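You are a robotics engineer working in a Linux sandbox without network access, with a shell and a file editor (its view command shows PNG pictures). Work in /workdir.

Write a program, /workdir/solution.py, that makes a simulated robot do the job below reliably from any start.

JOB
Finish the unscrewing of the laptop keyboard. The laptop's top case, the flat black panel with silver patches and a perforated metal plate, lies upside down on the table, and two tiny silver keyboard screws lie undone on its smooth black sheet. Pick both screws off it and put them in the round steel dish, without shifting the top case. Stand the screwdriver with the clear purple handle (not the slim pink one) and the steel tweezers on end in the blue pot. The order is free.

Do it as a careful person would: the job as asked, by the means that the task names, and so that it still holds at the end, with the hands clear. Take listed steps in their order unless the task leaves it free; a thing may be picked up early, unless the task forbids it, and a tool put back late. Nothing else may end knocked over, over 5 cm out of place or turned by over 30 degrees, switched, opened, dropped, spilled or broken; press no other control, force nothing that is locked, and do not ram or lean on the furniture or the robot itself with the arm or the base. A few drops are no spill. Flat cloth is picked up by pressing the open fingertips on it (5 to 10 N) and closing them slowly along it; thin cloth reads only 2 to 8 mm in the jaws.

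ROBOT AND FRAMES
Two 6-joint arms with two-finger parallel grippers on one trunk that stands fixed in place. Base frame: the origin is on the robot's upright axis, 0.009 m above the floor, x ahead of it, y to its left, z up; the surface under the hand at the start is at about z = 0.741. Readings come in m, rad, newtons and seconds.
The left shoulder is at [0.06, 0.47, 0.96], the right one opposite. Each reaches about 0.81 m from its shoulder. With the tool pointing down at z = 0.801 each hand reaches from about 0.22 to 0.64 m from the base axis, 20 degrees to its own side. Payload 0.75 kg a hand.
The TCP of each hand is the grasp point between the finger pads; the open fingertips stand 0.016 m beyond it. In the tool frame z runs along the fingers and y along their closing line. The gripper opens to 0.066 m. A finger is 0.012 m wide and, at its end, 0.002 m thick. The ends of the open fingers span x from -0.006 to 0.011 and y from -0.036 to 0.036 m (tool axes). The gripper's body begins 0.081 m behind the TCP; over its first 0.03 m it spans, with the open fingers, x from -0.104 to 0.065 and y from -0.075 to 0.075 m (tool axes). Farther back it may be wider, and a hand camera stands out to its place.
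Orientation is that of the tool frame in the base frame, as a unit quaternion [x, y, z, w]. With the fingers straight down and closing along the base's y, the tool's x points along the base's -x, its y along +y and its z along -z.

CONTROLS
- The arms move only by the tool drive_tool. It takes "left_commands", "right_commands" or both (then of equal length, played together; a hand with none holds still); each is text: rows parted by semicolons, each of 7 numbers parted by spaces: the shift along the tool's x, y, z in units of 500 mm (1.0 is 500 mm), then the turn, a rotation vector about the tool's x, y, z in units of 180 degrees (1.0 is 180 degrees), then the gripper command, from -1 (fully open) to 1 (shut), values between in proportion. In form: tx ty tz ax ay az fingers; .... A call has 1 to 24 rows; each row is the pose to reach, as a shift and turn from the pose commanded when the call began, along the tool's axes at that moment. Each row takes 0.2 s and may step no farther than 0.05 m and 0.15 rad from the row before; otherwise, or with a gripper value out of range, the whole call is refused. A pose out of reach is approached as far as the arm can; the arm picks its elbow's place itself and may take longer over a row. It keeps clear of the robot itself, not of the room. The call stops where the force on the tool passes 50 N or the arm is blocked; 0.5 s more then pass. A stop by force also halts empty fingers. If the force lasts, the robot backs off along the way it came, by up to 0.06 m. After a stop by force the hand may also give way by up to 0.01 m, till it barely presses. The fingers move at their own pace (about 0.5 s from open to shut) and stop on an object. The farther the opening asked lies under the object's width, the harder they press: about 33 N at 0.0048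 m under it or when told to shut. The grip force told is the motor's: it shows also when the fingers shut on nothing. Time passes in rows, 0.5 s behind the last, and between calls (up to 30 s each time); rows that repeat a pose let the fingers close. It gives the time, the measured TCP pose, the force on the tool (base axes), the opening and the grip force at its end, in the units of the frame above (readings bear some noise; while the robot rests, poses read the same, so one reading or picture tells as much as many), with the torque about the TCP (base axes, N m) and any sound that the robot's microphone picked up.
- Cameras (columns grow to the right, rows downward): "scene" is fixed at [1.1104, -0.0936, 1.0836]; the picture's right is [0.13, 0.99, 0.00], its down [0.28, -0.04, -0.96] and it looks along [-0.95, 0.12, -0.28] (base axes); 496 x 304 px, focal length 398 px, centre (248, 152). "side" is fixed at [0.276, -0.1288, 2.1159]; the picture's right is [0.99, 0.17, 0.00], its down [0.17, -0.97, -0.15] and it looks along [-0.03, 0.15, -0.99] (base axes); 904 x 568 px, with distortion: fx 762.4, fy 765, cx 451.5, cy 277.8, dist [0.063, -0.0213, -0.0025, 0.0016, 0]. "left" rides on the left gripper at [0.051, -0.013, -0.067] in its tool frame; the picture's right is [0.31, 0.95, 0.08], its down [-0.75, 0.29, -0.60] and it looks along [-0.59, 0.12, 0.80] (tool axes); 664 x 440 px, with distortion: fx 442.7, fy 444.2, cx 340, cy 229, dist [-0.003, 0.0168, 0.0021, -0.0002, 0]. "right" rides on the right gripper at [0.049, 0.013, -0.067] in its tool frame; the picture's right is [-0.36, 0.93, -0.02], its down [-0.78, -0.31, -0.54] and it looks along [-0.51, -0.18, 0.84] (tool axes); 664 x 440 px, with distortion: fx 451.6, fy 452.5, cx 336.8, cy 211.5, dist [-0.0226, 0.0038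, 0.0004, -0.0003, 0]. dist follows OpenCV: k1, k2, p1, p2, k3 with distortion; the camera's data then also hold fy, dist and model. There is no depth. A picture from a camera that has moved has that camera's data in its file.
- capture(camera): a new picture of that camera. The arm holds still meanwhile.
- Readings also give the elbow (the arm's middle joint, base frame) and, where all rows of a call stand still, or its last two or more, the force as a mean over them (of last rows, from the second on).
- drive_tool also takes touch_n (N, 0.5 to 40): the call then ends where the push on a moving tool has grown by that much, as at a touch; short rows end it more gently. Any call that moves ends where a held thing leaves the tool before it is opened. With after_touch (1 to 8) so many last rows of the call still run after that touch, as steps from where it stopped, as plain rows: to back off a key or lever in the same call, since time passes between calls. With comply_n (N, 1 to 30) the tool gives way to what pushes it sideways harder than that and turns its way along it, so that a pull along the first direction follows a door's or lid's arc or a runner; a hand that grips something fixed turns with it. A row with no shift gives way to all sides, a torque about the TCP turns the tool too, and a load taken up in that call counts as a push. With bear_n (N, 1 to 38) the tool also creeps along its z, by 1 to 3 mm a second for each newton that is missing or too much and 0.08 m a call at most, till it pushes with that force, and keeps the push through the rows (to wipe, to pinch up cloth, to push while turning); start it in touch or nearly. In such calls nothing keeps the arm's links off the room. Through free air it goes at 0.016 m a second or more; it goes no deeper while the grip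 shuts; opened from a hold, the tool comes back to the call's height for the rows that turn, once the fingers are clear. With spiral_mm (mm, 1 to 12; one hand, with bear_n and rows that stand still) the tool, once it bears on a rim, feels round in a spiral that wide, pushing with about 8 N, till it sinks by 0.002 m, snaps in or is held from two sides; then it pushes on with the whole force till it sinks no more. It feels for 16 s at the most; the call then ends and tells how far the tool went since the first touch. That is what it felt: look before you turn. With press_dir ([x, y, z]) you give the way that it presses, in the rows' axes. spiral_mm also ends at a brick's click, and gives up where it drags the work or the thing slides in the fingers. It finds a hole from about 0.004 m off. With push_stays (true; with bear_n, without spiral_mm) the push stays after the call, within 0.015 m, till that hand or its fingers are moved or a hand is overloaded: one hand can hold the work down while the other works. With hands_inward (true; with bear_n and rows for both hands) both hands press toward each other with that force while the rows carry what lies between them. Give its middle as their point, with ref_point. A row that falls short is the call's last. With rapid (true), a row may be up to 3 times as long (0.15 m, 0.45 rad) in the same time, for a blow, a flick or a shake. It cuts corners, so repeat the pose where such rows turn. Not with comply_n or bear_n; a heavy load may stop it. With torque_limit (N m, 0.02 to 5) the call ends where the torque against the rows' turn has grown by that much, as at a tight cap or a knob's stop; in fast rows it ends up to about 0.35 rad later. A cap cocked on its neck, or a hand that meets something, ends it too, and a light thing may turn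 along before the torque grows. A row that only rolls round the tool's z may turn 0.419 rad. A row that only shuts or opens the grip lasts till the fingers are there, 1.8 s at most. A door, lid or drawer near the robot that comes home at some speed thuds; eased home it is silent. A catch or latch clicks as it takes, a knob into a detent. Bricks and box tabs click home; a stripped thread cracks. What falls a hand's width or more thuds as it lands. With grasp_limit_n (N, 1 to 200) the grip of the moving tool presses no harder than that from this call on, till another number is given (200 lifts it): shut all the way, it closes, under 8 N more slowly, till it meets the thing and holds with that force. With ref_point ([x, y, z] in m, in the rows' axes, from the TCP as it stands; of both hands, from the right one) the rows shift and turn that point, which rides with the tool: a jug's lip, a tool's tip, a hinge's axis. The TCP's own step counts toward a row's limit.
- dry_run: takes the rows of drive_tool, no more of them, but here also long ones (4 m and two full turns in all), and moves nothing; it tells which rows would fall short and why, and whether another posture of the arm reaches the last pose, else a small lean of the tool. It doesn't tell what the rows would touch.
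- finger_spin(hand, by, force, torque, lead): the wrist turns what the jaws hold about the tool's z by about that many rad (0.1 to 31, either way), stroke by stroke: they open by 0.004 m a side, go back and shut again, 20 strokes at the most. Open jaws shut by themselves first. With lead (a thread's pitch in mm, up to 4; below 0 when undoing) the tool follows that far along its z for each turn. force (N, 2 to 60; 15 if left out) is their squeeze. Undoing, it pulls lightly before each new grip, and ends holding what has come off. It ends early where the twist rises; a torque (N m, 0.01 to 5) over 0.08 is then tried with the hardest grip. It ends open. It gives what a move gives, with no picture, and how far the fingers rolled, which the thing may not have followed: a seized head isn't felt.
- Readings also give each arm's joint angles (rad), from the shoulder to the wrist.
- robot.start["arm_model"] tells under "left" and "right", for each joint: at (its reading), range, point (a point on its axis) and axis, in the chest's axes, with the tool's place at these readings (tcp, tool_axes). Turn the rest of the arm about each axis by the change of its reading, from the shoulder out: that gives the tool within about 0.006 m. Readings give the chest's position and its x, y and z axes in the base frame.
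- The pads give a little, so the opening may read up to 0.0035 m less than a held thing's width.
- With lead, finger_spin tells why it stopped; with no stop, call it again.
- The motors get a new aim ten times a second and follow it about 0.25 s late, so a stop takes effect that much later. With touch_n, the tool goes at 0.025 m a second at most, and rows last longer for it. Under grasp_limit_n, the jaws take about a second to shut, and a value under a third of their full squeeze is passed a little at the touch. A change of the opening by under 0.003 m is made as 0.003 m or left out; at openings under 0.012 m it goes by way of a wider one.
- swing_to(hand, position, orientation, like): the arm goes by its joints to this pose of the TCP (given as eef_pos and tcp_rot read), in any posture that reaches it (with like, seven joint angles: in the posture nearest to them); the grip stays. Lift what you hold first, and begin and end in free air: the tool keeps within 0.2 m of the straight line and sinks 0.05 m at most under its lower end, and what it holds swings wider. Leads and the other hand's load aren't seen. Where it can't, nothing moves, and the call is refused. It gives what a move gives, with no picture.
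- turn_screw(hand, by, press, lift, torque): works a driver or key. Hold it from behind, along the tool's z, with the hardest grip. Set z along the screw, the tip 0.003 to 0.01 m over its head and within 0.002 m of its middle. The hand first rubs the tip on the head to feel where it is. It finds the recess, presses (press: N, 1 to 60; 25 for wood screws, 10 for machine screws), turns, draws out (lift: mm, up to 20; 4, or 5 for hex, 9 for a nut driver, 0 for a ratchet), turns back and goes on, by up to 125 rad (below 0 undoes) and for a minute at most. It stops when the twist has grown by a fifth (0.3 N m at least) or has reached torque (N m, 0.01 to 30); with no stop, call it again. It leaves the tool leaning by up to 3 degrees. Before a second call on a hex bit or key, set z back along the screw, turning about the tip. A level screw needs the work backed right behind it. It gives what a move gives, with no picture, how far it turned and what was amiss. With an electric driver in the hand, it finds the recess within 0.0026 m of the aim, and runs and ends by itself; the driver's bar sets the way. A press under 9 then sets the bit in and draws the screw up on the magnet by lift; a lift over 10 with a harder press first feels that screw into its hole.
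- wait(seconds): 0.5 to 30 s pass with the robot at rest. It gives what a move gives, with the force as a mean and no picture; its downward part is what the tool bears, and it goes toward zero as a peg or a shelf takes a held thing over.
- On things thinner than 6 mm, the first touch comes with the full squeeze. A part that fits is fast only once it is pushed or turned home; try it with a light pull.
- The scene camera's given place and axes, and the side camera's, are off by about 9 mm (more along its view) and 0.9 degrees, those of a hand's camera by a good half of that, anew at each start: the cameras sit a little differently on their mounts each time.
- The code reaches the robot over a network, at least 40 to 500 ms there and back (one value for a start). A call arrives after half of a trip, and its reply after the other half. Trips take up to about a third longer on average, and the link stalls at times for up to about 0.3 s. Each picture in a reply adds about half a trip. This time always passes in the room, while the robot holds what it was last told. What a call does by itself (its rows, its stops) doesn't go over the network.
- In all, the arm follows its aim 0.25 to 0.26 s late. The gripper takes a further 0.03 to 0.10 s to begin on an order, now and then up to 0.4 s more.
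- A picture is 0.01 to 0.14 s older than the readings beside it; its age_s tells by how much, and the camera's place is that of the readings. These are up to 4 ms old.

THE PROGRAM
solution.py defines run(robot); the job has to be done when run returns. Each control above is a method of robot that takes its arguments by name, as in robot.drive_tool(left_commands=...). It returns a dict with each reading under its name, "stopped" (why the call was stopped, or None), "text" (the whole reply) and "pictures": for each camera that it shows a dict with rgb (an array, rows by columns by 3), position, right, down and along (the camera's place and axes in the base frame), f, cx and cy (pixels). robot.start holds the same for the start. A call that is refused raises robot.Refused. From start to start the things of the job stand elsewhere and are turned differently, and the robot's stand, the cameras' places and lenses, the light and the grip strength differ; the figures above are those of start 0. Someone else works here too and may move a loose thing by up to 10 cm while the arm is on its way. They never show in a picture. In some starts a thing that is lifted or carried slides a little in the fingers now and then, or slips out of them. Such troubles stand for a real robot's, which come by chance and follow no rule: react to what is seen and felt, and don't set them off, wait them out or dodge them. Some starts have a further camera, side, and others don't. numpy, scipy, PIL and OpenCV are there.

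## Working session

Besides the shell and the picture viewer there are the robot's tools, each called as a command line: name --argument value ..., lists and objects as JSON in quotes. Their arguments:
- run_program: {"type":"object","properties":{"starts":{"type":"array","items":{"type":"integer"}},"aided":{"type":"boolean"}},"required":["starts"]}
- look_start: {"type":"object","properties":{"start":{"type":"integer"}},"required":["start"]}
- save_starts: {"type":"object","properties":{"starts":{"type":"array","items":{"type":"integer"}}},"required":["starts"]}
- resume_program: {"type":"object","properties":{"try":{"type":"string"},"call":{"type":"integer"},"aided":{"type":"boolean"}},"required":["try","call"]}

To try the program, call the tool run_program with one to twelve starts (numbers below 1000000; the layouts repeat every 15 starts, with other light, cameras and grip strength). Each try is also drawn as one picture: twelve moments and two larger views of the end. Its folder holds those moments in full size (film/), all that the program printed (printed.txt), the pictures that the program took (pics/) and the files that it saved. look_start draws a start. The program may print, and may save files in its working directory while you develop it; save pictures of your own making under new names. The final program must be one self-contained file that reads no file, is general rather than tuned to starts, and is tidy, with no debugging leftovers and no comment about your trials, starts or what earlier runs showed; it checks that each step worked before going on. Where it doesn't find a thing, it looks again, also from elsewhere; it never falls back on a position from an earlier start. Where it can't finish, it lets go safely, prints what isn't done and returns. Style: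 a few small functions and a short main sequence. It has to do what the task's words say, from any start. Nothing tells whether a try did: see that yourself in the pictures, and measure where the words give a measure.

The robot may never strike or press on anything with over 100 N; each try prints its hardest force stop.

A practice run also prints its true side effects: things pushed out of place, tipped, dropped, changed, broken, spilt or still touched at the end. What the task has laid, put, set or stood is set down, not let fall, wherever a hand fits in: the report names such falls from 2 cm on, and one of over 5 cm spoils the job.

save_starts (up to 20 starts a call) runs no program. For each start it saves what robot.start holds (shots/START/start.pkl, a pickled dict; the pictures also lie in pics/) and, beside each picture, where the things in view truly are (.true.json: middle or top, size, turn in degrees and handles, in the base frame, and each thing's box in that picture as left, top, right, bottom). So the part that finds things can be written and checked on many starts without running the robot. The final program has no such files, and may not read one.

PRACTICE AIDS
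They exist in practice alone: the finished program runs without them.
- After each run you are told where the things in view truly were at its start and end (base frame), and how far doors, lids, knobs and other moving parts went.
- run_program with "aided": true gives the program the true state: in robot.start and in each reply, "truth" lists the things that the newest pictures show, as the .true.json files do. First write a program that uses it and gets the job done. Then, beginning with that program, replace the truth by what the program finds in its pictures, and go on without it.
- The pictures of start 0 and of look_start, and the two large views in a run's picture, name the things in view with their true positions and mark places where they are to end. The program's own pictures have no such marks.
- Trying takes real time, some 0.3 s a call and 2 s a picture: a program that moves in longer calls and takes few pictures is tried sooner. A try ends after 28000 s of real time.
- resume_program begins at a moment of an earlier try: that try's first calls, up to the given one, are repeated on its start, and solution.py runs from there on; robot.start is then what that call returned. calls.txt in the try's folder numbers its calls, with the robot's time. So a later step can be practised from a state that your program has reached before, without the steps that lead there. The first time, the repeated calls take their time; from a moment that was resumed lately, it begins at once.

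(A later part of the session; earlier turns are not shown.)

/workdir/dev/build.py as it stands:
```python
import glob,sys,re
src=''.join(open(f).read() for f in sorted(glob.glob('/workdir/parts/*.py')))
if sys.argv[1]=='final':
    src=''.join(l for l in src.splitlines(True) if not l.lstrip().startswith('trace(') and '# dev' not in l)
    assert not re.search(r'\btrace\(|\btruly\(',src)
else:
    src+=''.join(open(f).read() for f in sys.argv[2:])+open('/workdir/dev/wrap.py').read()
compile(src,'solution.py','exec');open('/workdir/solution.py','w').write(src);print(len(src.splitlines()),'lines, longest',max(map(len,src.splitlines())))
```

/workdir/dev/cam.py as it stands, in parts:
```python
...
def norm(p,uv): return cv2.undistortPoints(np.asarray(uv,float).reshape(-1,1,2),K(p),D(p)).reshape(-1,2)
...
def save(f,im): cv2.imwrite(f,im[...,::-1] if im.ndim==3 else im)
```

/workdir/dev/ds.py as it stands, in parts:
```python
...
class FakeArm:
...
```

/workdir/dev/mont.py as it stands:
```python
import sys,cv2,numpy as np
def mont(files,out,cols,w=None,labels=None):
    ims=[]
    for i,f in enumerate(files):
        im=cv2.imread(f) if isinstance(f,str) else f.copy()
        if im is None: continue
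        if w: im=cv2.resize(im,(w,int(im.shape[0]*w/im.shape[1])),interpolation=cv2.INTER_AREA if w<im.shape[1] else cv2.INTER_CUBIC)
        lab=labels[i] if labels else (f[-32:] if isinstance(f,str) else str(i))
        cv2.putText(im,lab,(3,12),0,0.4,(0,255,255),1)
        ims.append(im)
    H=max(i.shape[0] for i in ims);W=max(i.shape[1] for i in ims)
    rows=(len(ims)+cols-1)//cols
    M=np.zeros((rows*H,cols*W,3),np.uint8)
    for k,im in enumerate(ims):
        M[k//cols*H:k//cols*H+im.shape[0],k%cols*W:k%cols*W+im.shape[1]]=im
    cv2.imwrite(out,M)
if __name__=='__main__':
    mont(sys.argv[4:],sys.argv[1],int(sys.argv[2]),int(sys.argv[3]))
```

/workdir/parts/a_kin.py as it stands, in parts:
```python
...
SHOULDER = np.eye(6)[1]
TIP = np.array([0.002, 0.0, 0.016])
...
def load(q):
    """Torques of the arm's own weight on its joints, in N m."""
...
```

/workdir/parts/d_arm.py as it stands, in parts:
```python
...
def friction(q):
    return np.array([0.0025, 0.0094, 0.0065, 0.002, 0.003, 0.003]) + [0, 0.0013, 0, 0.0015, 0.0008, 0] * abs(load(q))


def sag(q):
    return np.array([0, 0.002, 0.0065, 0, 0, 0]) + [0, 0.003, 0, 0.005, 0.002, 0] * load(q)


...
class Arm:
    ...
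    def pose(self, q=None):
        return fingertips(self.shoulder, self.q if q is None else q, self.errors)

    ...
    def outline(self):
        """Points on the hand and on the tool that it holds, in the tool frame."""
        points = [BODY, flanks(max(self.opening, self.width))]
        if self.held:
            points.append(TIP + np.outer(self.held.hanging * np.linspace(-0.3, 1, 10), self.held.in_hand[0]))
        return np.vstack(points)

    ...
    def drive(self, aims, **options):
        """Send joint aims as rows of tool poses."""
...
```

View /workdir/v/m.png

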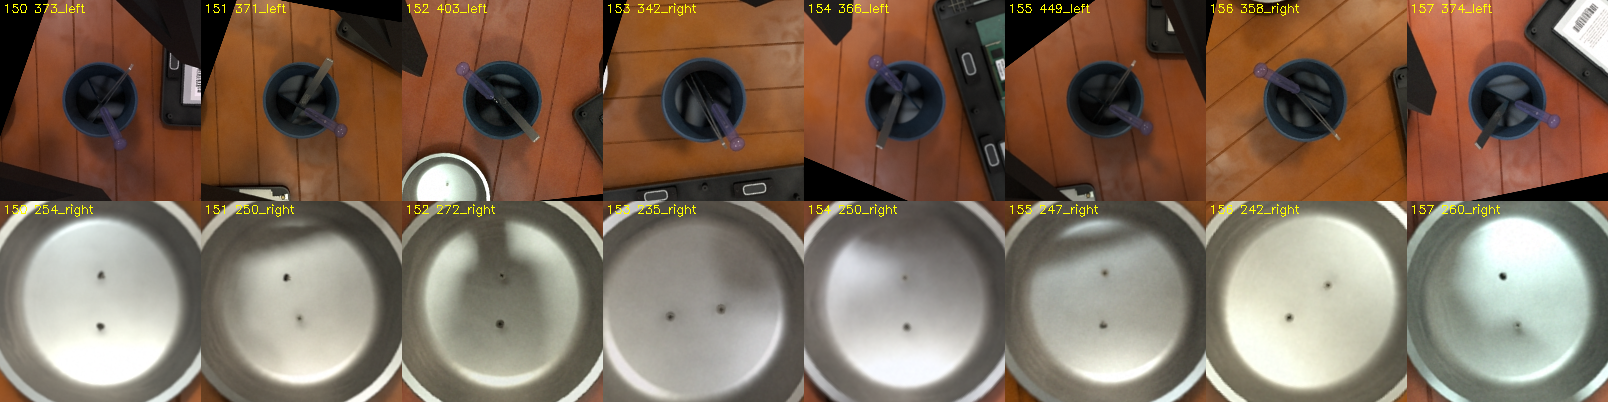

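```bash
cd /workdir && cat > solution.py <<'EOF'
import numpy as np
from scipy.spatial.transform import Rotation
np.set_printoptions(precision=4,suppress=True,linewidth=170)
def show(r,tag):
    R=Rotation.from_quat(r['right_tcp_rot']).as_matrix()
    print(tag,np.array(r['right_eef_pos']),'z-row',R[2],'w',r['right_width'],r['right_gripper_force'],r['right_ft_force'],r.get('stopped'),[(t['centre'],t.get('tilt'),t.get('foot_top_z')) for t in r.get('truth',[]) if t['name']=='steel tweezers'])
def run(robot):
    r=robot.start;show(r,'start');print(r['right_joint angles'])
    robot.capture(camera='right')
    for k in range(5):
        R=Rotation.from_quat(r['right_tcp_rot']).as_matrix();d=R[2]*.006/.5
        r=robot.drive_tool(right_commands='; '.join('%f %f %f 0 0 0 1'%tuple(d*i) for i in (1,2,3)))
        c=robot.capture(camera='right');show(dict(r,truth=c.get('truth',[])),k)
EOF
```

```text
(no output)
```

resume_program --try "030_start155" --call 244 --aided true

```text
start 155: the program ran to its end; ended at 320 s after 11 calls; force stops 0; side effects: none; picture: runs/031_start155/film.png
truly, at the start (base frame, m): steel screw dish middle [0.269, 0.144, 0.756], turned 170.0 degrees; clear purple screwdriver middle [0.287, 0.361, 0.75], turned 59.0 degrees; blue tool pot middle [0.466, 0.137, 0.787], turned 172.0 degrees; steel tweezers middle [0.536, 0.002, 0.745], turned 25.0 degrees; right laptop speaker middle [0.554, 0.283, 0.751], turned -97.0 degrees; old laptop keyboard middle [0.343, -0.117, 0.748], turned -85.0 degrees; touchpad ribbon fold middle [0.397, -0.043, 0.755], turned to -0.0 degrees (shut 0.0, open 80.0); touchpad ribbon end middle [0.409, -0.024, 0.76], turned to -0.0 degrees (shut 0.0, open 80.0); laptop top case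 middle [0.35, -0.116, 0.749], turned -85.0 degrees; left laptop speaker middle [0.575, 0.401, 0.751], turned -97.0 degrees; touchpad ribbon root middle [0.41, -0.068, 0.753], turned to -0.5 degrees (shut 0.0, open 80.0); keyboard ribbon fold middle [0.422, -0.098, 0.761], turned to -1.6 degrees (shut 0.0, open 80.0); keyboard ribbon end middle [0.437, -0.095, 0.766], turned to -0.0 degrees (shut 0.0, open 80.0); keyboard ribbon root middle [0.412, -0.101, 0.756], turned to -1.8 degrees (shut 0.0, open 80.0); silver foil tape middle [0.377, -0.136, 0.751], turned to -0.0 degrees (shut 0.0, open 150.0); memory module middle [0.611, 0.377, 0.752], turned -97.0 degrees
truly, at the end (base frame, m): steel screw dish middle [0.27, 0.142, 0.756], turned 170.0 degrees; clear purple screwdriver middle [0.287, 0.361, 0.75], turned 59.0 degrees; blue tool pot middle [0.466, 0.137, 0.787], turned 172.0 degrees; steel tweezers middle [0.527, -0.006, 0.745], turned 24.0 degrees; tweezer leaf middle [0.522, -0.009, 0.75], turned to -0.0 degrees (shut 0.0, open 3.0); touchpad ribbon end middle [0.409, -0.024, 0.759], turned to -0.1 degrees (shut 0.0, open 80.0); keyboard ribbon end middle [0.437, -0.095, 0.766], turned to -0.2 degrees (shut 0.0, open 80.0); touchpad ribbon root middle [0.41, -0.068, 0.753], turned to -0.9 degrees (shut 0.0, open 80.0); touchpad ribbon fold middle [0.397, -0.043, 0.755], turned to -0.4 degrees (shut 0.0, open 80.0); keyboard ribbon fold middle [0.423, -0.098, 0.761], turned to -2.2 degrees (shut 0.0, open 80.0); keyboard ribbon root middle [0.412, -0.101, 0.756], turned to -2.3 degrees (shut 0.0, open 80.0); laptop top case middle [0.35, -0.116, 0.749], turned -85.0 degrees; silver foil tape middle [0.377, -0.136, 0.751], turned to -0.0 degrees (shut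 0.0, open 150.0); old laptop keyboard middle [0.343, -0.117, 0.748], turned -85.0 degrees; yellow-capped precision screwdriver middle [0.681, 0.043, 0.75], turned 7.0 degrees; slim pink screwdriver middle [0.68, 0.073, 0.748], turned -175.0 degrees
truly, parts that move: touchpad ribbon fold turns from 0 (shut) to 80 (open) degrees: -0 at the start, -0.4 to -0 on the way, -0.4 at the end; touchpad ribbon end turns from 0 (shut) to 80 (open) degrees: -0 at the start, -0.1 to -0 on the way, -0.1 at the end; touchpad ribbon root turns from 0 (shut) to 80 (open) degrees: -0.5 at the start, -0.9 to -0.5 on the way, -0.9 at the end; keyboard ribbon fold turns from 0 (shut) to 80 (open) degrees: -1.6 at the start, -2.2 to -1.6 on the way, -2.2 at the end; keyboard ribbon end turns from 0 (shut) to 80 (open) degrees: -0 at the start, -0.2 to -0 on the way, -0.2 at the end; keyboard ribbon root turns from 0 (shut) to 80 (open) degrees: -1.8 at the start, -2.3 to -1.8 on the way, -2.3 at the end; silver foil tape turns from 0 (shut) to 150 (open) degrees: -0 at the start, -0 to -0 on the way, -0 at the end; laptop screen lid turns from 0 (shut) to 130 (open) degrees: 94.2 at the start, 94.2 to 94.2 on the way, 94.2 at the end
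start [ 0.4877 -0.0265  0.7587] z-row [ 0.3323  0.0161 -0.9431] w 0.0076 25.4 [1.6, 1.7, 7.2] None [([0.538, 0.002, 0.745], 0, [0.745, 0.746])]
[0.85, 0.991, 0.0, 1.019, -0.195, 0.833, -2.637]
0 [ 0.4844 -0.028   0.7587] z-row [ 0.3174  0.021  -0.948 ] w 0.0076 25.6 [11.4, 11.6, -2.2] None [([0.535, -0.001, 0.745], 0, [0.745, 0.746])]
1 [ 0.4805 -0.0313  0.7628] z-row [ 0.2919  0.029  -0.956 ] w 0.0076 24.6 [15.3, 18.1, -10.1] None [([0.531, -0.005, 0.749], 1, [0.748, 0.75])]
2 [ 0.4795 -0.031   0.7806] z-row [ 0.2919  0.029  -0.956 ] w 0.0076 24.6 [15.6, 16.7, -9.5] None [([0.53, -0.004, 0.767], 1, [0.765, 0.768])]
3 [ 0.478  -0.0321  0.7971] z-row [ 0.2855  0.0298 -0.9579] w 0.0 19.5 [-11.8, -14.1, -0.6] stopped in row 3 (right hand): the held thing left the tool; the commanded pose is now the measured one [([0.527, -0.006, 0.745], 0, [0.745, 0.746])]
4 [ 0.4755 -0.0355  0.7978] z-row [ 0.2612  0.0408 -0.9644] w 0.0 19.4 [7.5, 9.8, -6.8] None [([0.527, -0.006, 0.745], 0, [0.745, 0.746])]
```

```bash
cd /workdir && cat > solution.py <<'EOF'
import numpy as np
np.set_printoptions(precision=4,suppress=True,linewidth=170)
def run(robot):
    r=robot.start;print(r['text'][:1200])
    robot.capture(camera='scene')
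EOF
cd dev; cat > t47.py <<'EOF'
from ds import *
rows=[]
for f in sorted(glob.glob('/workdir/runs/02[1239]_*/log.pkl')):
    L=pickle.load(open(f,'rb'))
    for n,kw,r in L:
        for h in ('left','right'):
            if h+'_ft_force' in r and n!='capture' and (kw.get('hand')==h or h+'_commands' in kw):
                a=FakeArm(h);q=np.delete(r[h+'_joint angles'],2)*a.signs
                rows.append(np.r_[q,r[h+'_ft_force'],r[h+'_ft_torque'],n=='swing_to'])
R=np.array(rows);np.save('forces.npy',R);F=np.linalg.norm(R[:,6:9],axis=1)
for lo in np.arange(.3,2.2,.15):
    m=(R[:,2]>=lo)&(R[:,2]<lo+.15)
    if m.any(): print('%.2f'%lo,m.sum(),np.percentile(F[m],[50,90,99,100]))
EOF
python3 t47.py
```

```text
0.45 311 [28.52 32.69 35.86 37.75]
0.60 1083 [17.02 34.23 38.43 43.01]
0.75 454 [15.84 31.05 35.19 38.6 ]
0.90 662 [23.79 28.32 31.69 35.75]
1.05 644 [19.68 23.98 27.73 30.05]
1.20 401 [17.4  23.36 26.48 27.98]
1.35 560 [15.87 20.38 24.56 25.7 ]
1.50 572 [13.6  18.07 20.92 24.05]
1.65 650 [10.12 17.07 20.13 21.43]
1.80 579 [ 9.19 15.47 18.47 30.37]
1.95 745 [ 8.57 14.37 17.97 19.28]
2.10 427 [ 9.74 14.55 18.73 39.63]
```

resume_program --try "030_start155" --call 298

```text
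start 155: the program ran to its end; ended at 404 s after 1 calls; force stops 0; side effects: none; picture: runs/032_start155/film.png
truly, at the start (base frame, m): steel screw dish middle [0.269, 0.144, 0.756], turned 170.0 degrees; clear purple screwdriver middle [0.287, 0.361, 0.75], turned 59.0 degrees; blue tool pot middle [0.466, 0.137, 0.787], turned 172.0 degrees; steel tweezers middle [0.536, 0.002, 0.745], turned 25.0 degrees; right laptop speaker middle [0.554, 0.283, 0.751], turned -97.0 degrees; old laptop keyboard middle [0.343, -0.117, 0.748], turned -85.0 degrees; touchpad ribbon fold middle [0.397, -0.043, 0.755], turned to -0.0 degrees (shut 0.0, open 80.0); touchpad ribbon end middle [0.409, -0.024, 0.76], turned to -0.0 degrees (shut 0.0, open 80.0); laptop top case middle [0.35, -0.116, 0.749], turned -85.0 degrees; left laptop speaker middle [0.575, 0.401, 0.751], turned -97.0 degrees; touchpad ribbon root middle [0.41, -0.068, 0.753], turned to -0.5 degrees (shut 0.0, open 80.0); keyboard ribbon fold middle [0.422, -0.098, 0.761], turned to -1.6 degrees (shut 0.0, open 80.0); keyboard ribbon end middle [0.437, -0.095, 0.766], turned to -0.0 degrees (shut 0.0, open 80.0); keyboard ribbon root middle [0.412, -0.101, 0.756], turned to -1.8 degrees (shut 0.0, open 80.0); silver foil tape middle [0.377, -0.136, 0.751], turned to -0.0 degrees (shut 0.0, open 150.0); memory module middle [0.611, 0.377, 0.752], turned -97.0 degrees
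truly, at the end (base frame, m): steel screw dish middle [0.27, 0.142, 0.756], turned 170.0 degrees; clear purple screwdriver middle [0.287, 0.361, 0.75], turned 59.0 degrees; blue tool pot middle [0.466, 0.137, 0.787], turned 172.0 degrees; steel tweezers middle [0.521, -0.06, 0.745], turned 26.0 degrees; keyboard ribbon end middle [0.437, -0.095, 0.766], turned to -0.2 degrees (shut 0.0, open 80.0); tweezer leaf middle [0.516, -0.062, 0.75], turned to -0.0 degrees (shut 0.0, open 3.0); touchpad ribbon end middle [0.409, -0.024, 0.759], turned to -0.1 degrees (shut 0.0, open 80.0); keyboard ribbon fold middle [0.423, -0.098, 0.761], turned to -2.2 degrees (shut 0.0, open 80.0); touchpad ribbon fold middle [0.397, -0.043, 0.755], turned to -0.4 degrees (shut 0.0, open 80.0); touchpad ribbon root middle [0.41, -0.068, 0.753], turned to -0.9 degrees (shut 0.0, open 80.0); yellow-capped precision screwdriver middle [0.681, 0.043, 0.75], turned 7.0 degrees; silver foil tape middle [0.377, -0.136, 0.751], turned to -0.0 degrees (shut 0.0, open 150.0); laptop top case middle [0.35, -0.116, 0.749], turned -85.0 degrees; screwdriver bit middle [0.699, 0.021, 0.746], turned 34.0 degrees; thick black screwdriver middle [0.717, 0.113, 0.754], turned 12.0 degrees; long black and orange screwdriver middle [0.719, 0.13, 0.753], turned 8.0 degrees
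truly, parts that move: touchpad ribbon fold turns from 0 (shut) to 80 (open) degrees: -0 at the start, -0.4 to -0 on the way, -0.4 at the end; touchpad ribbon end turns from 0 (shut) to 80 (open) degrees: -0 at the start, -0.1 to -0 on the way, -0.1 at the end; touchpad ribbon root turns from 0 (shut) to 80 (open) degrees: -0.5 at the start, -0.9 to -0.5 on the way, -0.9 at the end; keyboard ribbon fold turns from 0 (shut) to 80 (open) degrees: -1.6 at the start, -2.2 to -1.6 on the way, -2.2 at the end; keyboard ribbon end turns from 0 (shut) to 80 (open) degrees: -0 at the start, -0.2 to -0 on the way, -0.2 at the end; keyboard ribbon root turns from 0 (shut) to 80 (open) degrees: -1.8 at the start, -1.8 to -1.8 on the way, -1.8 at the end; silver foil tape turns from 0 (shut) to 150 (open) degrees: -0 at the start, -0 to -0 on the way, -0 at the end; tweezer leaf turns from 0 (shut) to 3 (open) degrees: -0 at the start, -0 to -0 on the way, -0 at the end
t: 403.4
left_eef_pos: [0.3483, 0.4698, 1.1449]
left_tcp_rot: [0.001, 0.998, 0.0, 0.066]
left_ft_force: [10.3, 0.5, 6.9]
left_ft_torque: [0.06, 0.06, 0.04]
left_width: 0.066
left_gripper_force: 0.0
left_joint angles: [0.0, -0.286, 0.0, 1.593, 0.0, 1.703, -0.002]
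left_elbow: [0.0328, 0.4701, 1.265]
right_eef_pos: [0.5146, -0.004, 1.1114]
right_tcp_rot: [0.851, 0.264, 0.454, -0.02]
right_ft_force: [17.2, 23.1, 6.9]
right_ft_torque: [0.2, -0.26, 0.18]
right_width: 0.0656
right_gripper_force: 0.1
right_joint angles: [0.937, 0.585, 0.0, 0.815, -0.578, 0.972, -2.674]
right_elbow: [0.1869, -0.297, 1.1769]
chest position: [0.0001, 0.0002, 0.9601]
chest axes: [[1.0, 0.0, 0.0], [0.0, 1.0, 0.0], [0.0, 0.0, 1.0]]
```

```bash
cd /workdir && python3 dev/build.py final && cmp solution.py final_v2.py && echo same; ls runs/032_start155/pics | tail -4
```

```text
1082 lines, longest 137
same
339_scene.json
339_scene.png
```

View /workdir/runs/032_start155/pics/339_scene.png

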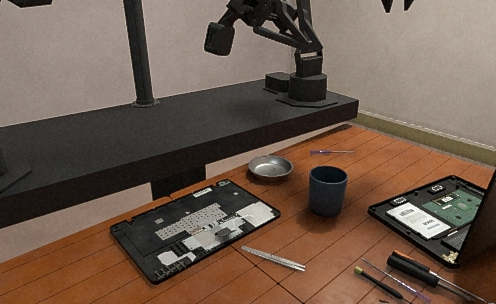

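run_program --starts '[158,159,160,161,162,163,164,165]'

```text
start 158: the program ran to its end; ended at 475 s after 348 calls; force stops 0; side effects: none; picture: runs/033_start158/film.png
truly, at the start (base frame, m): steel screw dish middle [0.265, 0.019, 0.752], turned -94.0 degrees; clear purple screwdriver middle [0.426, 0.147, 0.746], turned -50.0 degrees; blue tool pot middle [0.442, 0.026, 0.783], turned 88.0 degrees; steel tweezers middle [0.475, -0.157, 0.741], turned -81.0 degrees; keyboard ribbon end middle [0.384, -0.253, 0.762], turned to -0.0 degrees (shut 0.0, open 80.0); keyboard ribbon fold middle [0.369, -0.253, 0.757], turned to -1.6 degrees (shut 0.0, open 80.0); touchpad ribbon end middle [0.375, -0.178, 0.756], turned to -0.0 degrees (shut 0.0, open 80.0); keyboard ribbon root middle [0.358, -0.253, 0.752], turned to -1.8 degrees (shut 0.0, open 80.0); touchpad ribbon fold middle [0.359, -0.193, 0.751], turned to -0.0 degrees (shut 0.0, open 80.0); touchpad ribbon root middle [0.364, -0.221, 0.749], turned to -0.5 degrees (shut 0.0, open 80.0); silver foil tape middle [0.315, -0.277, 0.747], turned to -0.0 degrees (shut 0.0, open 150.0); laptop top case middle [0.294, -0.251, 0.745], turned -100.0 degrees; old laptop keyboard middle [0.287, -0.251, 0.744], turned -100.0 degrees; tweezer leaf middle [0.475, -0.152, 0.746], turned to -0.0 degrees (shut 0.0, open 3.0); right laptop speaker middle [0.585, 0.056, 0.747], turned -95.0 degrees; left laptop speaker middle [0.603, 0.175, 0.747], turned -95.0 degrees
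truly, at the end (base frame, m): steel screw dish middle [0.265, 0.016, 0.752], turned -94.0 degrees; clear purple screwdriver middle [0.443, 0.016, 0.799], turned 138.0 degrees; blue tool pot middle [0.442, 0.026, 0.783], turned 88.0 degrees; steel tweezers middle [0.453, 0.025, 0.795], turned -127.0 degrees; keyboard ribbon end middle [0.384, -0.254, 0.762], turned to -0.2 degrees (shut 0.0, open 80.0); silver foil tape middle [0.315, -0.277, 0.747], turned to -0.0 degrees (shut 0.0, open 150.0); keyboard ribbon fold middle [0.369, -0.253, 0.757], turned to -2.1 degrees (shut 0.0, open 80.0); keyboard ribbon root middle [0.358, -0.253, 0.752], turned to -2.2 degrees (shut 0.0, open 80.0)
truly, parts that move: keyboard ribbon end turns from 0 (shut) to 80 (open) degrees: -0 at the start, -0.2 to -0 on the way, -0.2 at the end; keyboard ribbon fold turns from 0 (shut) to 80 (open) degrees: -1.6 at the start, -2.1 to -1.6 on the way, -2.1 at the end; touchpad ribbon end turns from 0 (shut) to 80 (open) degrees: -0 at the start, -0 to -0 on the way, -0 at the end; keyboard ribbon root turns from 0 (shut) to 80 (open) degrees: -1.8 at the start, -2.2 to -1.8 on the way, -2.2 at the end; touchpad ribbon fold turns from 0 (shut) to 80 (open) degrees: -0 at the start, -0.3 to -0 on the way, -0.3 at the end; touchpad ribbon root turns from 0 (shut) to 80 (open) degrees: -0.5 at the start, -0.8 to -0.5 on the way, -0.8 at the end; silver foil tape turns from 0 (shut) to 150 (open) degrees: -0 at the start, -0 to -0 on the way, -0 at the end; tweezer leaf turns from 0 (shut) to 3 (open) degrees: -0 at the start, -0 to 1.1 on the way, -0 at the end
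tweezers into the pot: the tool has been moved
Done.

start 159: the program ran to its end; ended at 539 s after 336 calls; force stops 0; side effects: none; picture: runs/033_start159/film.png
truly, at the start (base frame, m): steel screw dish middle [0.36, 0.025, 0.766], turned 94.0 degrees; clear purple screwdriver middle [0.373, 0.166, 0.76], turned -145.0 degrees; blue tool pot middle [0.499, 0.167, 0.797], turned 120.0 degrees; steel tweezers middle [0.518, -0.176, 0.755], turned -81.0 degrees; touchpad ribbon fold middle [0.397, -0.149, 0.765], turned to -0.0 degrees (shut 0.0, open 80.0); old laptop keyboard middle [0.326, -0.208, 0.757], turned -99.0 degrees; touchpad ribbon end middle [0.413, -0.133, 0.769], turned to -0.0 degrees (shut 0.0, open 80.0); keyboard ribbon fold middle [0.408, -0.208, 0.771], turned to -1.6 degrees (shut 0.0, open 80.0); keyboard ribbon end middle [0.423, -0.208, 0.776], turned to -0.0 degrees (shut 0.0, open 80.0); laptop top case middle [0.333, -0.208, 0.759], turned -99.0 degrees; keyboard ribbon root middle [0.397, -0.208, 0.766], turned to -1.8 degrees (shut 0.0, open 80.0); touchpad ribbon root middle [0.403, -0.176, 0.763], turned to -0.5 degrees (shut 0.0, open 80.0); silver foil tape middle [0.355, -0.234, 0.761], turned to -0.0 degrees (shut 0.0, open 150.0); tweezer leaf middle [0.517, -0.171, 0.759], turned to -0.0 degrees (shut 0.0, open 3.0); yellow-capped precision screwdriver middle [0.673, -0.119, 0.76], turned -1.0 degrees
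truly, at the end (base frame, m): steel screw dish middle [0.359, 0.027, 0.766], turned 93.0 degrees; clear purple screwdriver middle [0.508, 0.169, 0.812], turned 155.0 degrees; blue tool pot middle [0.499, 0.167, 0.797], turned 120.0 degrees; steel tweezers middle [0.484, 0.148, 0.82], turned 52.0 degrees; silver foil tape middle [0.355, -0.233, 0.761], turned to -0.0 degrees (shut 0.0, open 150.0)
truly, parts that move: touchpad ribbon fold turns from 0 (shut) to 80 (open) degrees: -0 at the start, -0.5 to -0 on the way, -0.5 at the end; touchpad ribbon end turns from 0 (shut) to 80 (open) degrees: -0 at the start, -0.1 to -0 on the way, -0.1 at the end; keyboard ribbon fold turns from 0 (shut) to 80 (open) degrees: -1.6 at the start, -2.5 to -1.6 on the way, -2.5 at the end; keyboard ribbon end turns from 0 (shut) to 80 (open) degrees: -0 at the start, -0.3 to -0 on the way, -0.3 at the end; keyboard ribbon root turns from 0 (shut) to 80 (open) degrees: -1.8 at the start, -2.6 to -1.8 on the way, -2.6 at the end; touchpad ribbon root turns from 0 (shut) to 80 (open) degrees: -0.5 at the start, -1.1 to -0.5 on the way, -1.1 at the end; silver foil tape turns from 0 (shut) to 150 (open) degrees: -0 at the start, -0 to -0 on the way, -0 at the end; tweezer leaf turns from 0 (shut) to 3 (open) degrees: -0 at the start, -0 to 2.9 on the way, -0 at the end
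Done.

start 160: the program ran to its end; ended at 494 s after 332 calls; force stops 0; side effects: none; picture: runs/033_start160/film.png
truly, at the start (base frame, m): steel screw dish middle [0.368, 0.671, 0.771], turned 59.0 degrees; clear purple screwdriver middle [0.182, 0.838, 0.765], turned -50.0 degrees; blue tool pot middle [0.417, 0.827, 0.802], turned -92.0 degrees; steel tweezers middle [0.643, 0.766, 0.76], turned 124.0 degrees; old laptop keyboard middle [0.563, 0.549, 0.763], turned -34.0 degrees
truly, at the end (base frame, m): steel screw dish middle [0.37, 0.666, 0.771], turned 60.0 degrees; clear purple screwdriver middle [0.407, 0.825, 0.817], turned 47.0 degrees; blue tool pot middle [0.417, 0.827, 0.802], turned -92.0 degrees; steel tweezers middle [0.424, 0.834, 0.813], turned -138.0 degrees; old laptop keyboard middle [0.564, 0.549, 0.763], turned -34.0 degrees
truly, parts that move: touchpad ribbon fold turns from 0 (shut) to 80 (open) degrees: -0 at the start, -0.4 to -0 on the way, -0.4 at the end; touchpad ribbon root turns from 0 (shut) to 80 (open) degrees: -0.5 at the start, -0.9 to -0.5 on the way, -0.9 at the end; keyboard ribbon fold turns from 0 (shut) to 80 (open) degrees: -1.6 at the start, -2.2 to -1.6 on the way, -2.2 at the end; keyboard ribbon root turns from 0 (shut) to 80 (open) degrees: -1.8 at the start, -2.4 to -1.8 on the way, -2.4 at the end; keyboard ribbon end turns from 0 (shut) to 80 (open) degrees: -0 at the start, -0.2 to -0 on the way, -0.2 at the end; silver foil tape turns from 0 (shut) to 150 (open) degrees: -0 at the start, -0 to -0 on the way, -0 at the end; laptop screen lid turns from 0 (shut) to 130 (open) degrees: 94.2 at the start, 94.2 to 94.2 on the way, 94.2 at the end; touchpad ribbon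 end turns from 0 (shut) to 80 (open) degrees: -0 at the start, -0.1 to -0 on the way, -0.1 at the end
Done.

start 161: the program ran to its end; ended at 369 s after 265 calls; force stops 0; side effects: none; picture: runs/033_start161/film.png
truly, at the start (base frame, m): steel screw dish middle [0.539, -0.503, 0.77], turned 44.0 degrees; clear purple screwdriver middle [0.723, -0.276, 0.764], turned 49.0 degrees; blue tool pot middle [0.801, -0.524, 0.802], turned -101.0 degrees; steel tweezers middle [0.657, -0.718, 0.76], turned 6.0 degrees
truly, at the end (base frame, m): steel screw dish middle [0.539, -0.503, 0.77], turned 44.0 degrees; clear purple screwdriver middle [0.811, -0.53, 0.817], turned -164.0 degrees; blue tool pot middle [0.802, -0.525, 0.802], turned -101.0 degrees; steel tweezers middle [0.795, -0.528, 0.812], turned -8.0 degrees; old laptop keyboard middle [0.422, -0.702, 0.762], turned -129.0 degrees
truly, parts that move: silver foil tape turns from 0 (shut) to 150 (open) degrees: -0 at the start, -0 to -0 on the way, -0 at the end; keyboard ribbon fold turns from 0 (shut) to 80 (open) degrees: -1.6 at the start, -2.4 to -1.6 on the way, -2.4 at the end; keyboard ribbon root turns from 0 (shut) to 80 (open) degrees: -1.8 at the start, -2.6 to -1.8 on the way, -2.6 at the end; keyboard ribbon end turns from 0 (shut) to 80 (open) degrees: -0 at the start, -0.3 to -0 on the way, -0.3 at the end; touchpad ribbon root turns from 0 (shut) to 80 (open) degrees: -0.5 at the start, -1.1 to -0.5 on the way, -1.1 at the end; touchpad ribbon fold turns from 0 (shut) to 80 (open) degrees: -0 at the start, -0.5 to -0 on the way, -0.5 at the end; touchpad ribbon end turns from 0 (shut) to 80 (open) degrees: -0 at the start, -0.1 to -0 on the way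, -0.1 at the end; tweezer leaf turns from 0 (shut) to 3 (open) degrees: -0 at the start, -0 to 0.3 on the way, -0 at the end
Done.

start 162: the program ran to its end; ended at 465 s after 344 calls; force stops 0; side effects: none; picture: runs/033_start162/film.png
truly, at the start (base frame, m): steel screw dish middle [0.307, 0.041, 0.758], turned 41.0 degrees; clear purple screwdriver middle [0.49, 0.292, 0.751], turned 55.0 degrees; blue tool pot middle [0.453, 0.104, 0.789], turned -124.0 degrees; steel tweezers middle [0.544, -0.2, 0.747], turned -166.0 degrees; old laptop keyboard middle [0.325, -0.223, 0.749], turned -96.0 degrees; keyboard ribbon end middle [0.422, -0.218, 0.768], turned to -0.0 degrees (shut 0.0, open 80.0); keyboard ribbon fold middle [0.407, -0.219, 0.762], turned to -1.6 degrees (shut 0.0, open 80.0); touchpad ribbon fold middle [0.393, -0.16, 0.757], turned to -0.0 degrees (shut 0.0, open 80.0); touchpad ribbon end middle [0.407, -0.143, 0.761], turned to -0.0 degrees (shut 0.0, open 80.0); keyboard ribbon root middle [0.396, -0.22, 0.758], turned to -1.8 degrees (shut 0.0, open 80.0); laptop top case middle [0.332, -0.223, 0.751], turned -96.0 degrees; silver foil tape middle [0.355, -0.247, 0.753], turned to -0.0 degrees (shut 0.0, open 150.0); touchpad ribbon root middle [0.4, -0.187, 0.754], turned to -0.5 degrees (shut 0.0, open 80.0); tweezer leaf middle [0.549, -0.199, 0.751], turned to -0.0 degrees (shut 0.0, open 3.0)
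truly, at the end (base frame, m): steel screw dish middle [0.307, 0.041, 0.758], turned 41.0 degrees; clear purple screwdriver middle [0.456, 0.094, 0.804], turned 145.0 degrees; blue tool pot middle [0.453, 0.104, 0.789], turned -124.0 degrees; steel tweezers middle [0.456, 0.109, 0.8], turned -122.0 degrees; silver foil tape middle [0.356, -0.247, 0.753], turned to -0.0 degrees (shut 0.0, open 150.0)
truly, parts that move: keyboard ribbon end turns from 0 (shut) to 80 (open) degrees: -0 at the start, -0.2 to -0 on the way, -0.2 at the end; keyboard ribbon fold turns from 0 (shut) to 80 (open) degrees: -1.6 at the start, -2 to -1.6 on the way, -2 at the end; touchpad ribbon fold turns from 0 (shut) to 80 (open) degrees: -0 at the start, -0.3 to -0 on the way, -0.3 at the end; touchpad ribbon end turns from 0 (shut) to 80 (open) degrees: -0 at the start, -0 to -0 on the way, -0 at the end; keyboard ribbon root turns from 0 (shut) to 80 (open) degrees: -1.8 at the start, -2.2 to -1.8 on the way, -2.2 at the end; silver foil tape turns from 0 (shut) to 150 (open) degrees: -0 at the start, -0 to -0 on the way, -0 at the end; touchpad ribbon root turns from 0 (shut) to 80 (open) degrees: -0.5 at the start, -0.8 to -0.5 on the way, -0.8 at the end; tweezer leaf turns from 0 (shut) to 3 (open) degrees: -0 at the start, -0 to 2.1 on the way, -0 at the end
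Done.

start 163: the program ran to its end; ended at 496 s after 338 calls; force stops 0; side effects: none; picture: runs/033_start163/film.png
truly, at the start (base frame, m): steel screw dish middle [0.445, 0.067, 0.762], turned -79.0 degrees; clear purple screwdriver middle [0.461, 0.203, 0.756], turned 129.0 degrees; blue tool pot middle [0.62, 0.166, 0.793], turned 119.0 degrees; steel tweezers middle [0.599, -0.158, 0.751], turned 100.0 degrees; old laptop keyboard middle [0.406, -0.196, 0.754], turned -97.0 degrees; laptop top case middle [0.413, -0.195, 0.755], turned -97.0 degrees; silver foil tape middle [0.436, -0.22, 0.757], turned to -0.0 degrees (shut 0.0, open 150.0); touchpad ribbon fold middle [0.475, -0.134, 0.761], turned to -0.0 degrees (shut 0.0, open 80.0); touchpad ribbon end middle [0.49, -0.117, 0.766], turned to -0.0 degrees (shut 0.0, open 80.0); touchpad ribbon root middle [0.482, -0.161, 0.759], turned to -0.5 degrees (shut 0.0, open 80.0); keyboard ribbon root middle [0.477, -0.193, 0.762], turned to -1.8 degrees (shut 0.0, open 80.0); keyboard ribbon fold middle [0.488, -0.193, 0.767], turned to -1.6 degrees (shut 0.0, open 80.0); keyboard ribbon end middle [0.503, -0.192, 0.772], turned to -0.0 degrees (shut 0.0, open 80.0)
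truly, at the end (base frame, m): steel screw dish middle [0.444, 0.068, 0.762], turned -79.0 degrees; clear purple screwdriver middle [0.625, 0.158, 0.808], turned 153.0 degrees; blue tool pot middle [0.62, 0.166, 0.793], turned 119.0 degrees; steel tweezers middle [0.627, 0.168, 0.804], turned 153.0 degrees
truly, parts that move: silver foil tape turns from 0 (shut) to 150 (open) degrees: -0 at the start, -0 to -0 on the way, -0 at the end; touchpad ribbon fold turns from 0 (shut) to 80 (open) degrees: -0 at the start, -0.5 to -0 on the way, -0.5 at the end; touchpad ribbon end turns from 0 (shut) to 80 (open) degrees: -0 at the start, -0.1 to -0 on the way, -0.1 at the end; touchpad ribbon root turns from 0 (shut) to 80 (open) degrees: -0.5 at the start, -1.1 to -0.5 on the way, -1.1 at the end; keyboard ribbon root turns from 0 (shut) to 80 (open) degrees: -1.8 at the start, -2.5 to -1.8 on the way, -2.5 at the end; keyboard ribbon fold turns from 0 (shut) to 80 (open) degrees: -1.6 at the start, -2.4 to -1.6 on the way, -2.4 at the end; keyboard ribbon end turns from 0 (shut) to 80 (open) degrees: -0 at the start, -0.3 to -0 on the way, -0.3 at the end; tweezer leaf turns from 0 (shut) to 3 (open) degrees: -0 at the start, -0 to 1.8 on the way, -0 at the end
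Done.

start 164: the program ran to its end; ended at 421 s after 329 calls; force stops 0; side effects: none; picture: runs/033_start164/film.png
truly, at the start (base frame, m): steel screw dish middle [0.259, 0.068, 0.764], turned -82.0 degrees; clear purple screwdriver middle [0.306, 0.185, 0.758], turned -161.0 degrees; blue tool pot middle [0.446, 0.144, 0.795], turned 174.0 degrees; steel tweezers middle [0.5, -0.055, 0.753], turned -79.0 degrees; touchpad ribbon end middle [0.374, -0.103, 0.767], turned to -0.0 degrees (shut 0.0, open 80.0); touchpad ribbon fold middle [0.362, -0.122, 0.763], turned to -0.0 degrees (shut 0.0, open 80.0); keyboard ribbon end middle [0.4, -0.175, 0.774], turned to -0.0 degrees (shut 0.0, open 80.0); touchpad ribbon root middle [0.374, -0.148, 0.761], turned to -0.5 degrees (shut 0.0, open 80.0); keyboard ribbon fold middle [0.386, -0.178, 0.769], turned to -1.6 degrees (shut 0.0, open 80.0); keyboard ribbon root middle [0.375, -0.18, 0.764], turned to -1.8 degrees (shut 0.0, open 80.0); laptop top case middle [0.312, -0.193, 0.757], turned -87.0 degrees; silver foil tape middle [0.339, -0.214, 0.759], turned to -0.0 degrees (shut 0.0, open 150.0); old laptop keyboard middle [0.305, -0.194, 0.755], turned -87.0 degrees; tweezer leaf middle [0.499, -0.05, 0.757], turned to -0.0 degrees (shut 0.0, open 3.0); left laptop speaker middle [0.536, 0.249, 0.759], turned -71.0 degrees; right laptop speaker middle [0.567, 0.133, 0.759], turned -71.0 degrees
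truly, at the end (base frame, m): steel screw dish middle [0.259, 0.065, 0.764], turned -81.0 degrees; clear purple screwdriver middle [0.454, 0.139, 0.81], turned 171.0 degrees; blue tool pot middle [0.447, 0.143, 0.795], turned 174.0 degrees; steel tweezers middle [0.455, 0.145, 0.809], turned -131.0 degrees
truly, parts that move: touchpad ribbon end turns from 0 (shut) to 80 (open) degrees: -0 at the start, -0 to -0 on the way, -0 at the end; touchpad ribbon fold turns from 0 (shut) to 80 (open) degrees: -0 at the start, -0.3 to -0 on the way, -0.3 at the end; keyboard ribbon end turns from 0 (shut) to 80 (open) degrees: -0 at the start, -0.2 to -0 on the way, -0.2 at the end; touchpad ribbon root turns from 0 (shut) to 80 (open) degrees: -0.5 at the start, -0.8 to -0.5 on the way, -0.8 at the end; keyboard ribbon fold turns from 0 (shut) to 80 (open) degrees: -1.6 at the start, -2 to -1.6 on the way, -2 at the end; keyboard ribbon root turns from 0 (shut) to 80 (open) degrees: -1.8 at the start, -2.2 to -1.8 on the way, -2.2 at the end; silver foil tape turns from 0 (shut) to 150 (open) degrees: -0 at the start, -0 to -0 on the way, -0 at the end; tweezer leaf turns from 0 (shut) to 3 (open) degrees: -0 at the start, -0 to 0.5 on the way, -0 at the end
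Done.

start 165: the program ran to its end; ended at 513 s after 373 calls; force stops 0; side effects: none; picture: runs/033_start165/film.png
truly, at the start (base frame, m): steel screw dish middle [0.303, 0.1, 0.752], turned -54.0 degrees; clear purple screwdriver middle [0.244, 0.242, 0.746], turned -50.0 degrees; blue tool pot middle [0.48, 0.105, 0.784], turned -110.0 degrees; steel tweezers middle [0.521, -0.175, 0.742], turned -3.0 degrees; touchpad ribbon fold middle [0.389, -0.127, 0.751], turned to -0.0 degrees (shut 0.0, open 80.0); old laptop keyboard middle [0.336, -0.203, 0.744], turned -84.0 degrees; keyboard ribbon end middle [0.43, -0.177, 0.762], turned to -0.0 degrees (shut 0.0, open 80.0); keyboard ribbon fold middle [0.415, -0.181, 0.757], turned to -1.6 degrees (shut 0.0, open 80.0); touchpad ribbon end middle [0.4, -0.108, 0.756], turned to -0.0 degrees (shut 0.0, open 80.0); keyboard ribbon root middle [0.405, -0.184, 0.752], turned to -1.8 degrees (shut 0.0, open 80.0); laptop top case middle [0.343, -0.201, 0.745], turned -84.0 degrees; touchpad ribbon root middle [0.402, -0.152, 0.749], turned to -0.5 degrees (shut 0.0, open 80.0); silver foil tape middle [0.371, -0.22, 0.747], turned to -0.0 degrees (shut 0.0, open 150.0); tweezer leaf middle [0.516, -0.175, 0.746], turned to -0.0 degrees (shut 0.0, open 3.0); right laptop speaker middle [0.579, 0.163, 0.748], turned -91.0 degrees; left laptop speaker middle [0.588, 0.283, 0.748], turned -91.0 degrees
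truly, at the end (base frame, m): steel screw dish middle [0.303, 0.1, 0.752], turned -54.0 degrees; clear purple screwdriver middle [0.479, 0.097, 0.798], turned 104.0 degrees; blue tool pot middle [0.48, 0.105, 0.784], turned -110.0 degrees; steel tweezers middle [0.485, 0.108, 0.794], turned -128.0 degrees
truly, parts that move: touchpad ribbon fold turns from 0 (shut) to 80 (open) degrees: -0 at the start, -0.5 to -0 on the way, -0.5 at the end; keyboard ribbon end turns from 0 (shut) to 80 (open) degrees: -0 at the start, -0.3 to -0 on the way, -0.3 at the end; keyboard ribbon fold turns from 0 (shut) to 80 (open) degrees: -1.6 at the start, -2.4 to -1.6 on the way, -2.4 at the end; touchpad ribbon end turns from 0 (shut) to 80 (open) degrees: -0 at the start, -0.1 to -0 on the way, -0.1 at the end; keyboard ribbon root turns from 0 (shut) to 80 (open) degrees: -1.8 at the start, -2.6 to -1.8 on the way, -2.6 at the end; touchpad ribbon root turns from 0 (shut) to 80 (open) degrees: -0.5 at the start, -1 to -0.5 on the way, -1 at the end; silver foil tape turns from 0 (shut) to 150 (open) degrees: -0 at the start, -0 to -0 on the way, -0 at the end; tweezer leaf turns from 0 (shut) to 3 (open) degrees: -0 at the start, -0 to 0.6 on the way, -0 at the end
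screwdriver into the pot: the fingers are empty
Done.
```

```bash
cd /workdir/dev; python3 t38.py 033; ls ../runs/033_start165/pics | grep png | tr '\n' ' ' | tail -c 330; echo; awk 'NR>=286{printf "%s:%s ",$1,substr($4,1,5)}' ../runs/033_start165/calls.txt
```

```text
 185_right.png 188_right.png 192_right.png 195_right.png 204_right.png 231_scene.png 268_right.png 271_right.png 274_right.png 283_right.png 311_scene.png 313_scene.png 315_scene.png 321_right.png 328_left.png 331_left.png 341_left.png 352_left.png 355_left.png 364_left.png 397_scene.png 399_scene.png 401_scene.png 410_left.png 
286:captu 287:swing 288:swing 289:wait 290:swing 291:wait 292:captu 293:swing 294:wait 295:captu 296:drive 297:swing 298:swing 299:wait 300:drive 301:drive 302:drive 303:drive 304:captu 305:drive 306:drive 307:drive 308:drive 309:drive 310:drive 311:drive 312:swing 313:wait 314:captu 315:swing 316:wait 317:captu 318:drive 319:swing 320:swing 321:wait 322:drive 323:drive 324:drive 325:captu 326:drive 327:drive 328:drive 329:drive 330:drive 331:drive 332:drive 333:drive 334:drive 335:drive 336:drive 337:drive 338:drive 339:drive 340:drive 341:drive 342:drive 343:drive 344:drive 345:drive 346:drive 347:swing 348:drive 349:drive 350:drive 351:drive 352:swing 353:wait 354:drive 355:captu 356:drive 357:captu 358:drive 359:captu 360:drive 361:drive 362:drive 363:swing 364:swing 365:swing 366:swing 367:wait 368:captu 369:swing 370:wait 
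```

View /workdir/v/m.png

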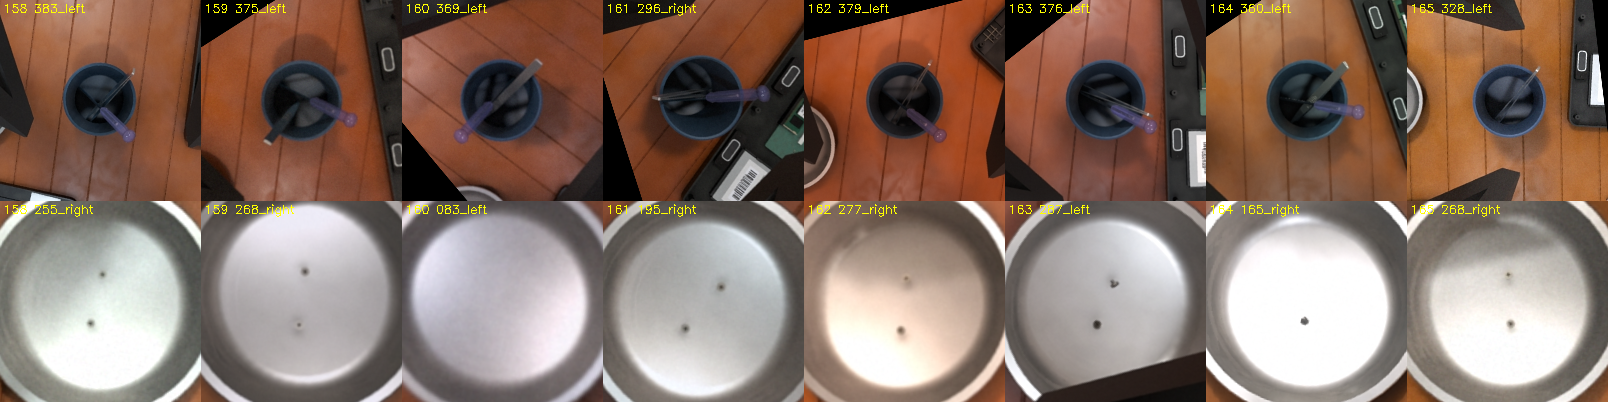

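```bash
cd /workdir/dev && cat > t48.py <<'EOF'
from ds import *
F=[]
for s in (160,164):
    P=sorted(glob.glob('/workdir/runs/033_start%d/pics/*.png'%s));i=[k for k,p in enumerate(P) if 'scene' in p][2];F.append(P[i+1])
F+=['/workdir/runs/033_start165/pics/%d_left.png'%n for n in (410,331,341,364)]
mont([cv2.resize(cv2.imread(f),None,fx=.8,fy=.8,interpolation=cv2.INTER_AREA) for f in F],'/workdir/v/m.png',3,labels=[f.split('start')[1] for f in F])
EOF
python3 t48.py; for n in 341 364; do tr -d ' \n' < ../runs/033_start165/pics/${n}_left.json | cut -c1-150; echo; done
```

```text
{"position":[0.2967,0.2539,0.8329],"right":[-0.6051,-0.6694,0.431],"down":[-0.3472,0.709,0.6138],"along":[-0.7165,0.2217,-0.6614],"f":410.6,"cx":325.8

{"position":[0.303,0.263,0.8241],"right":[-0.5365,-0.604,0.5894],"down":[-0.2446,0.7797,0.5763],"along":[-0.8076,0.1651,-0.5661],"f":410.6,"cx":325.8,
```

View /workdir/v/m.png

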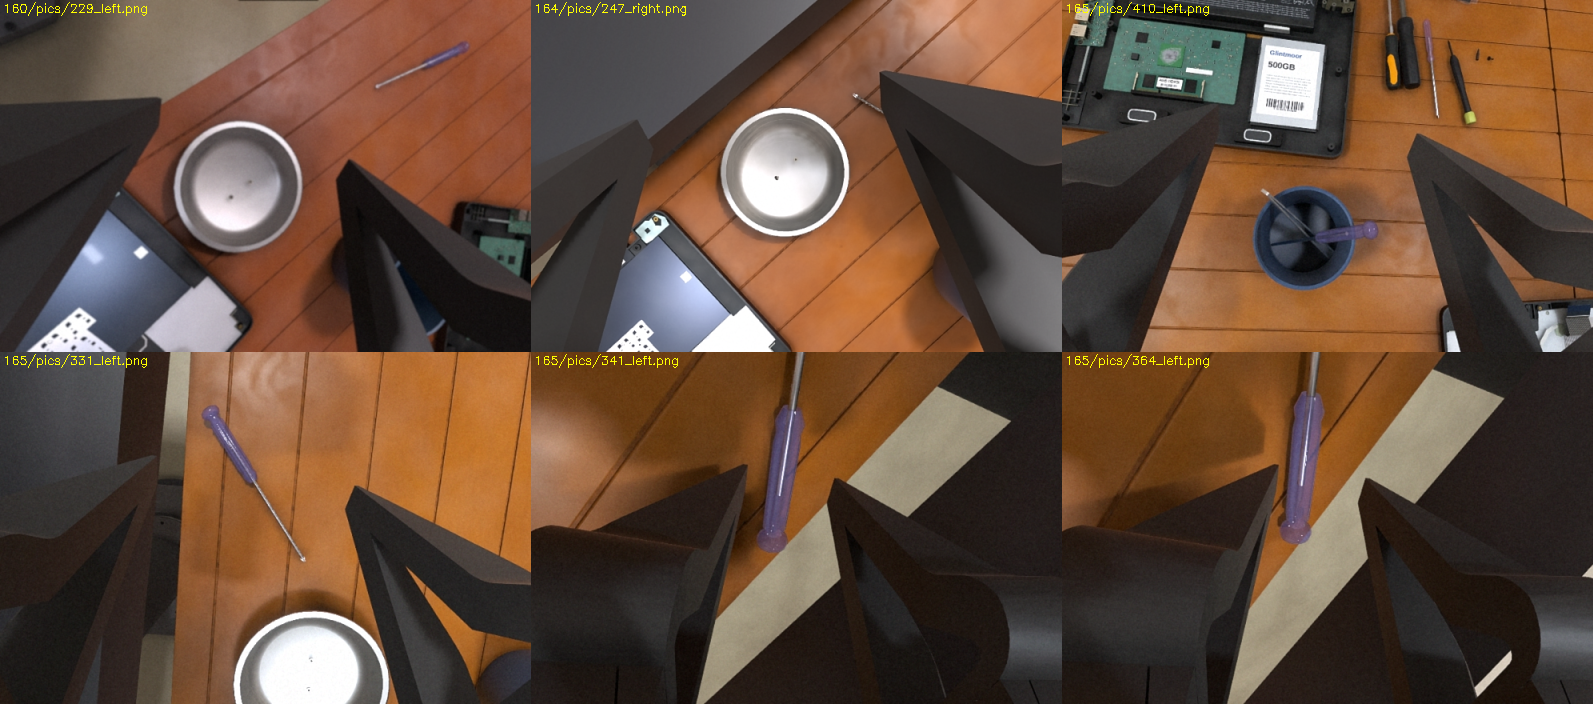

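```bash
cd /workdir && cat > dev/x7.py <<'EOF'

def run(robot):
    print(robot.start['text'][:420])
    arm = Arm(robot, 'left'); arm.opening = arm.width
    arm.aim = arm.q - sag(arm.q) + (friction(arm.q)[1] + .005) * SHOULDER
    for k in range(14):
        tip, R = arm.pose(); P = tip + (arm.outline() - TIP) @ R.T
        print(k, tip * 1000, arm.q * 1000, 'trunk gap', round(1000 * (abs(P - [0, 0, 0.8]) - [0.18, 0.6, 0.035]).max(-1).min(), 1), REC.log[-1][2]['left_ft_force'])
        arm.drive([arm.aim + .0035 * SHOULDER])
    robot.capture(camera='scene'); robot.capture(camera='left')
EOF
python3 dev/build.py dev dev/x7.py
```

```text
1166 lines, longest 232
```

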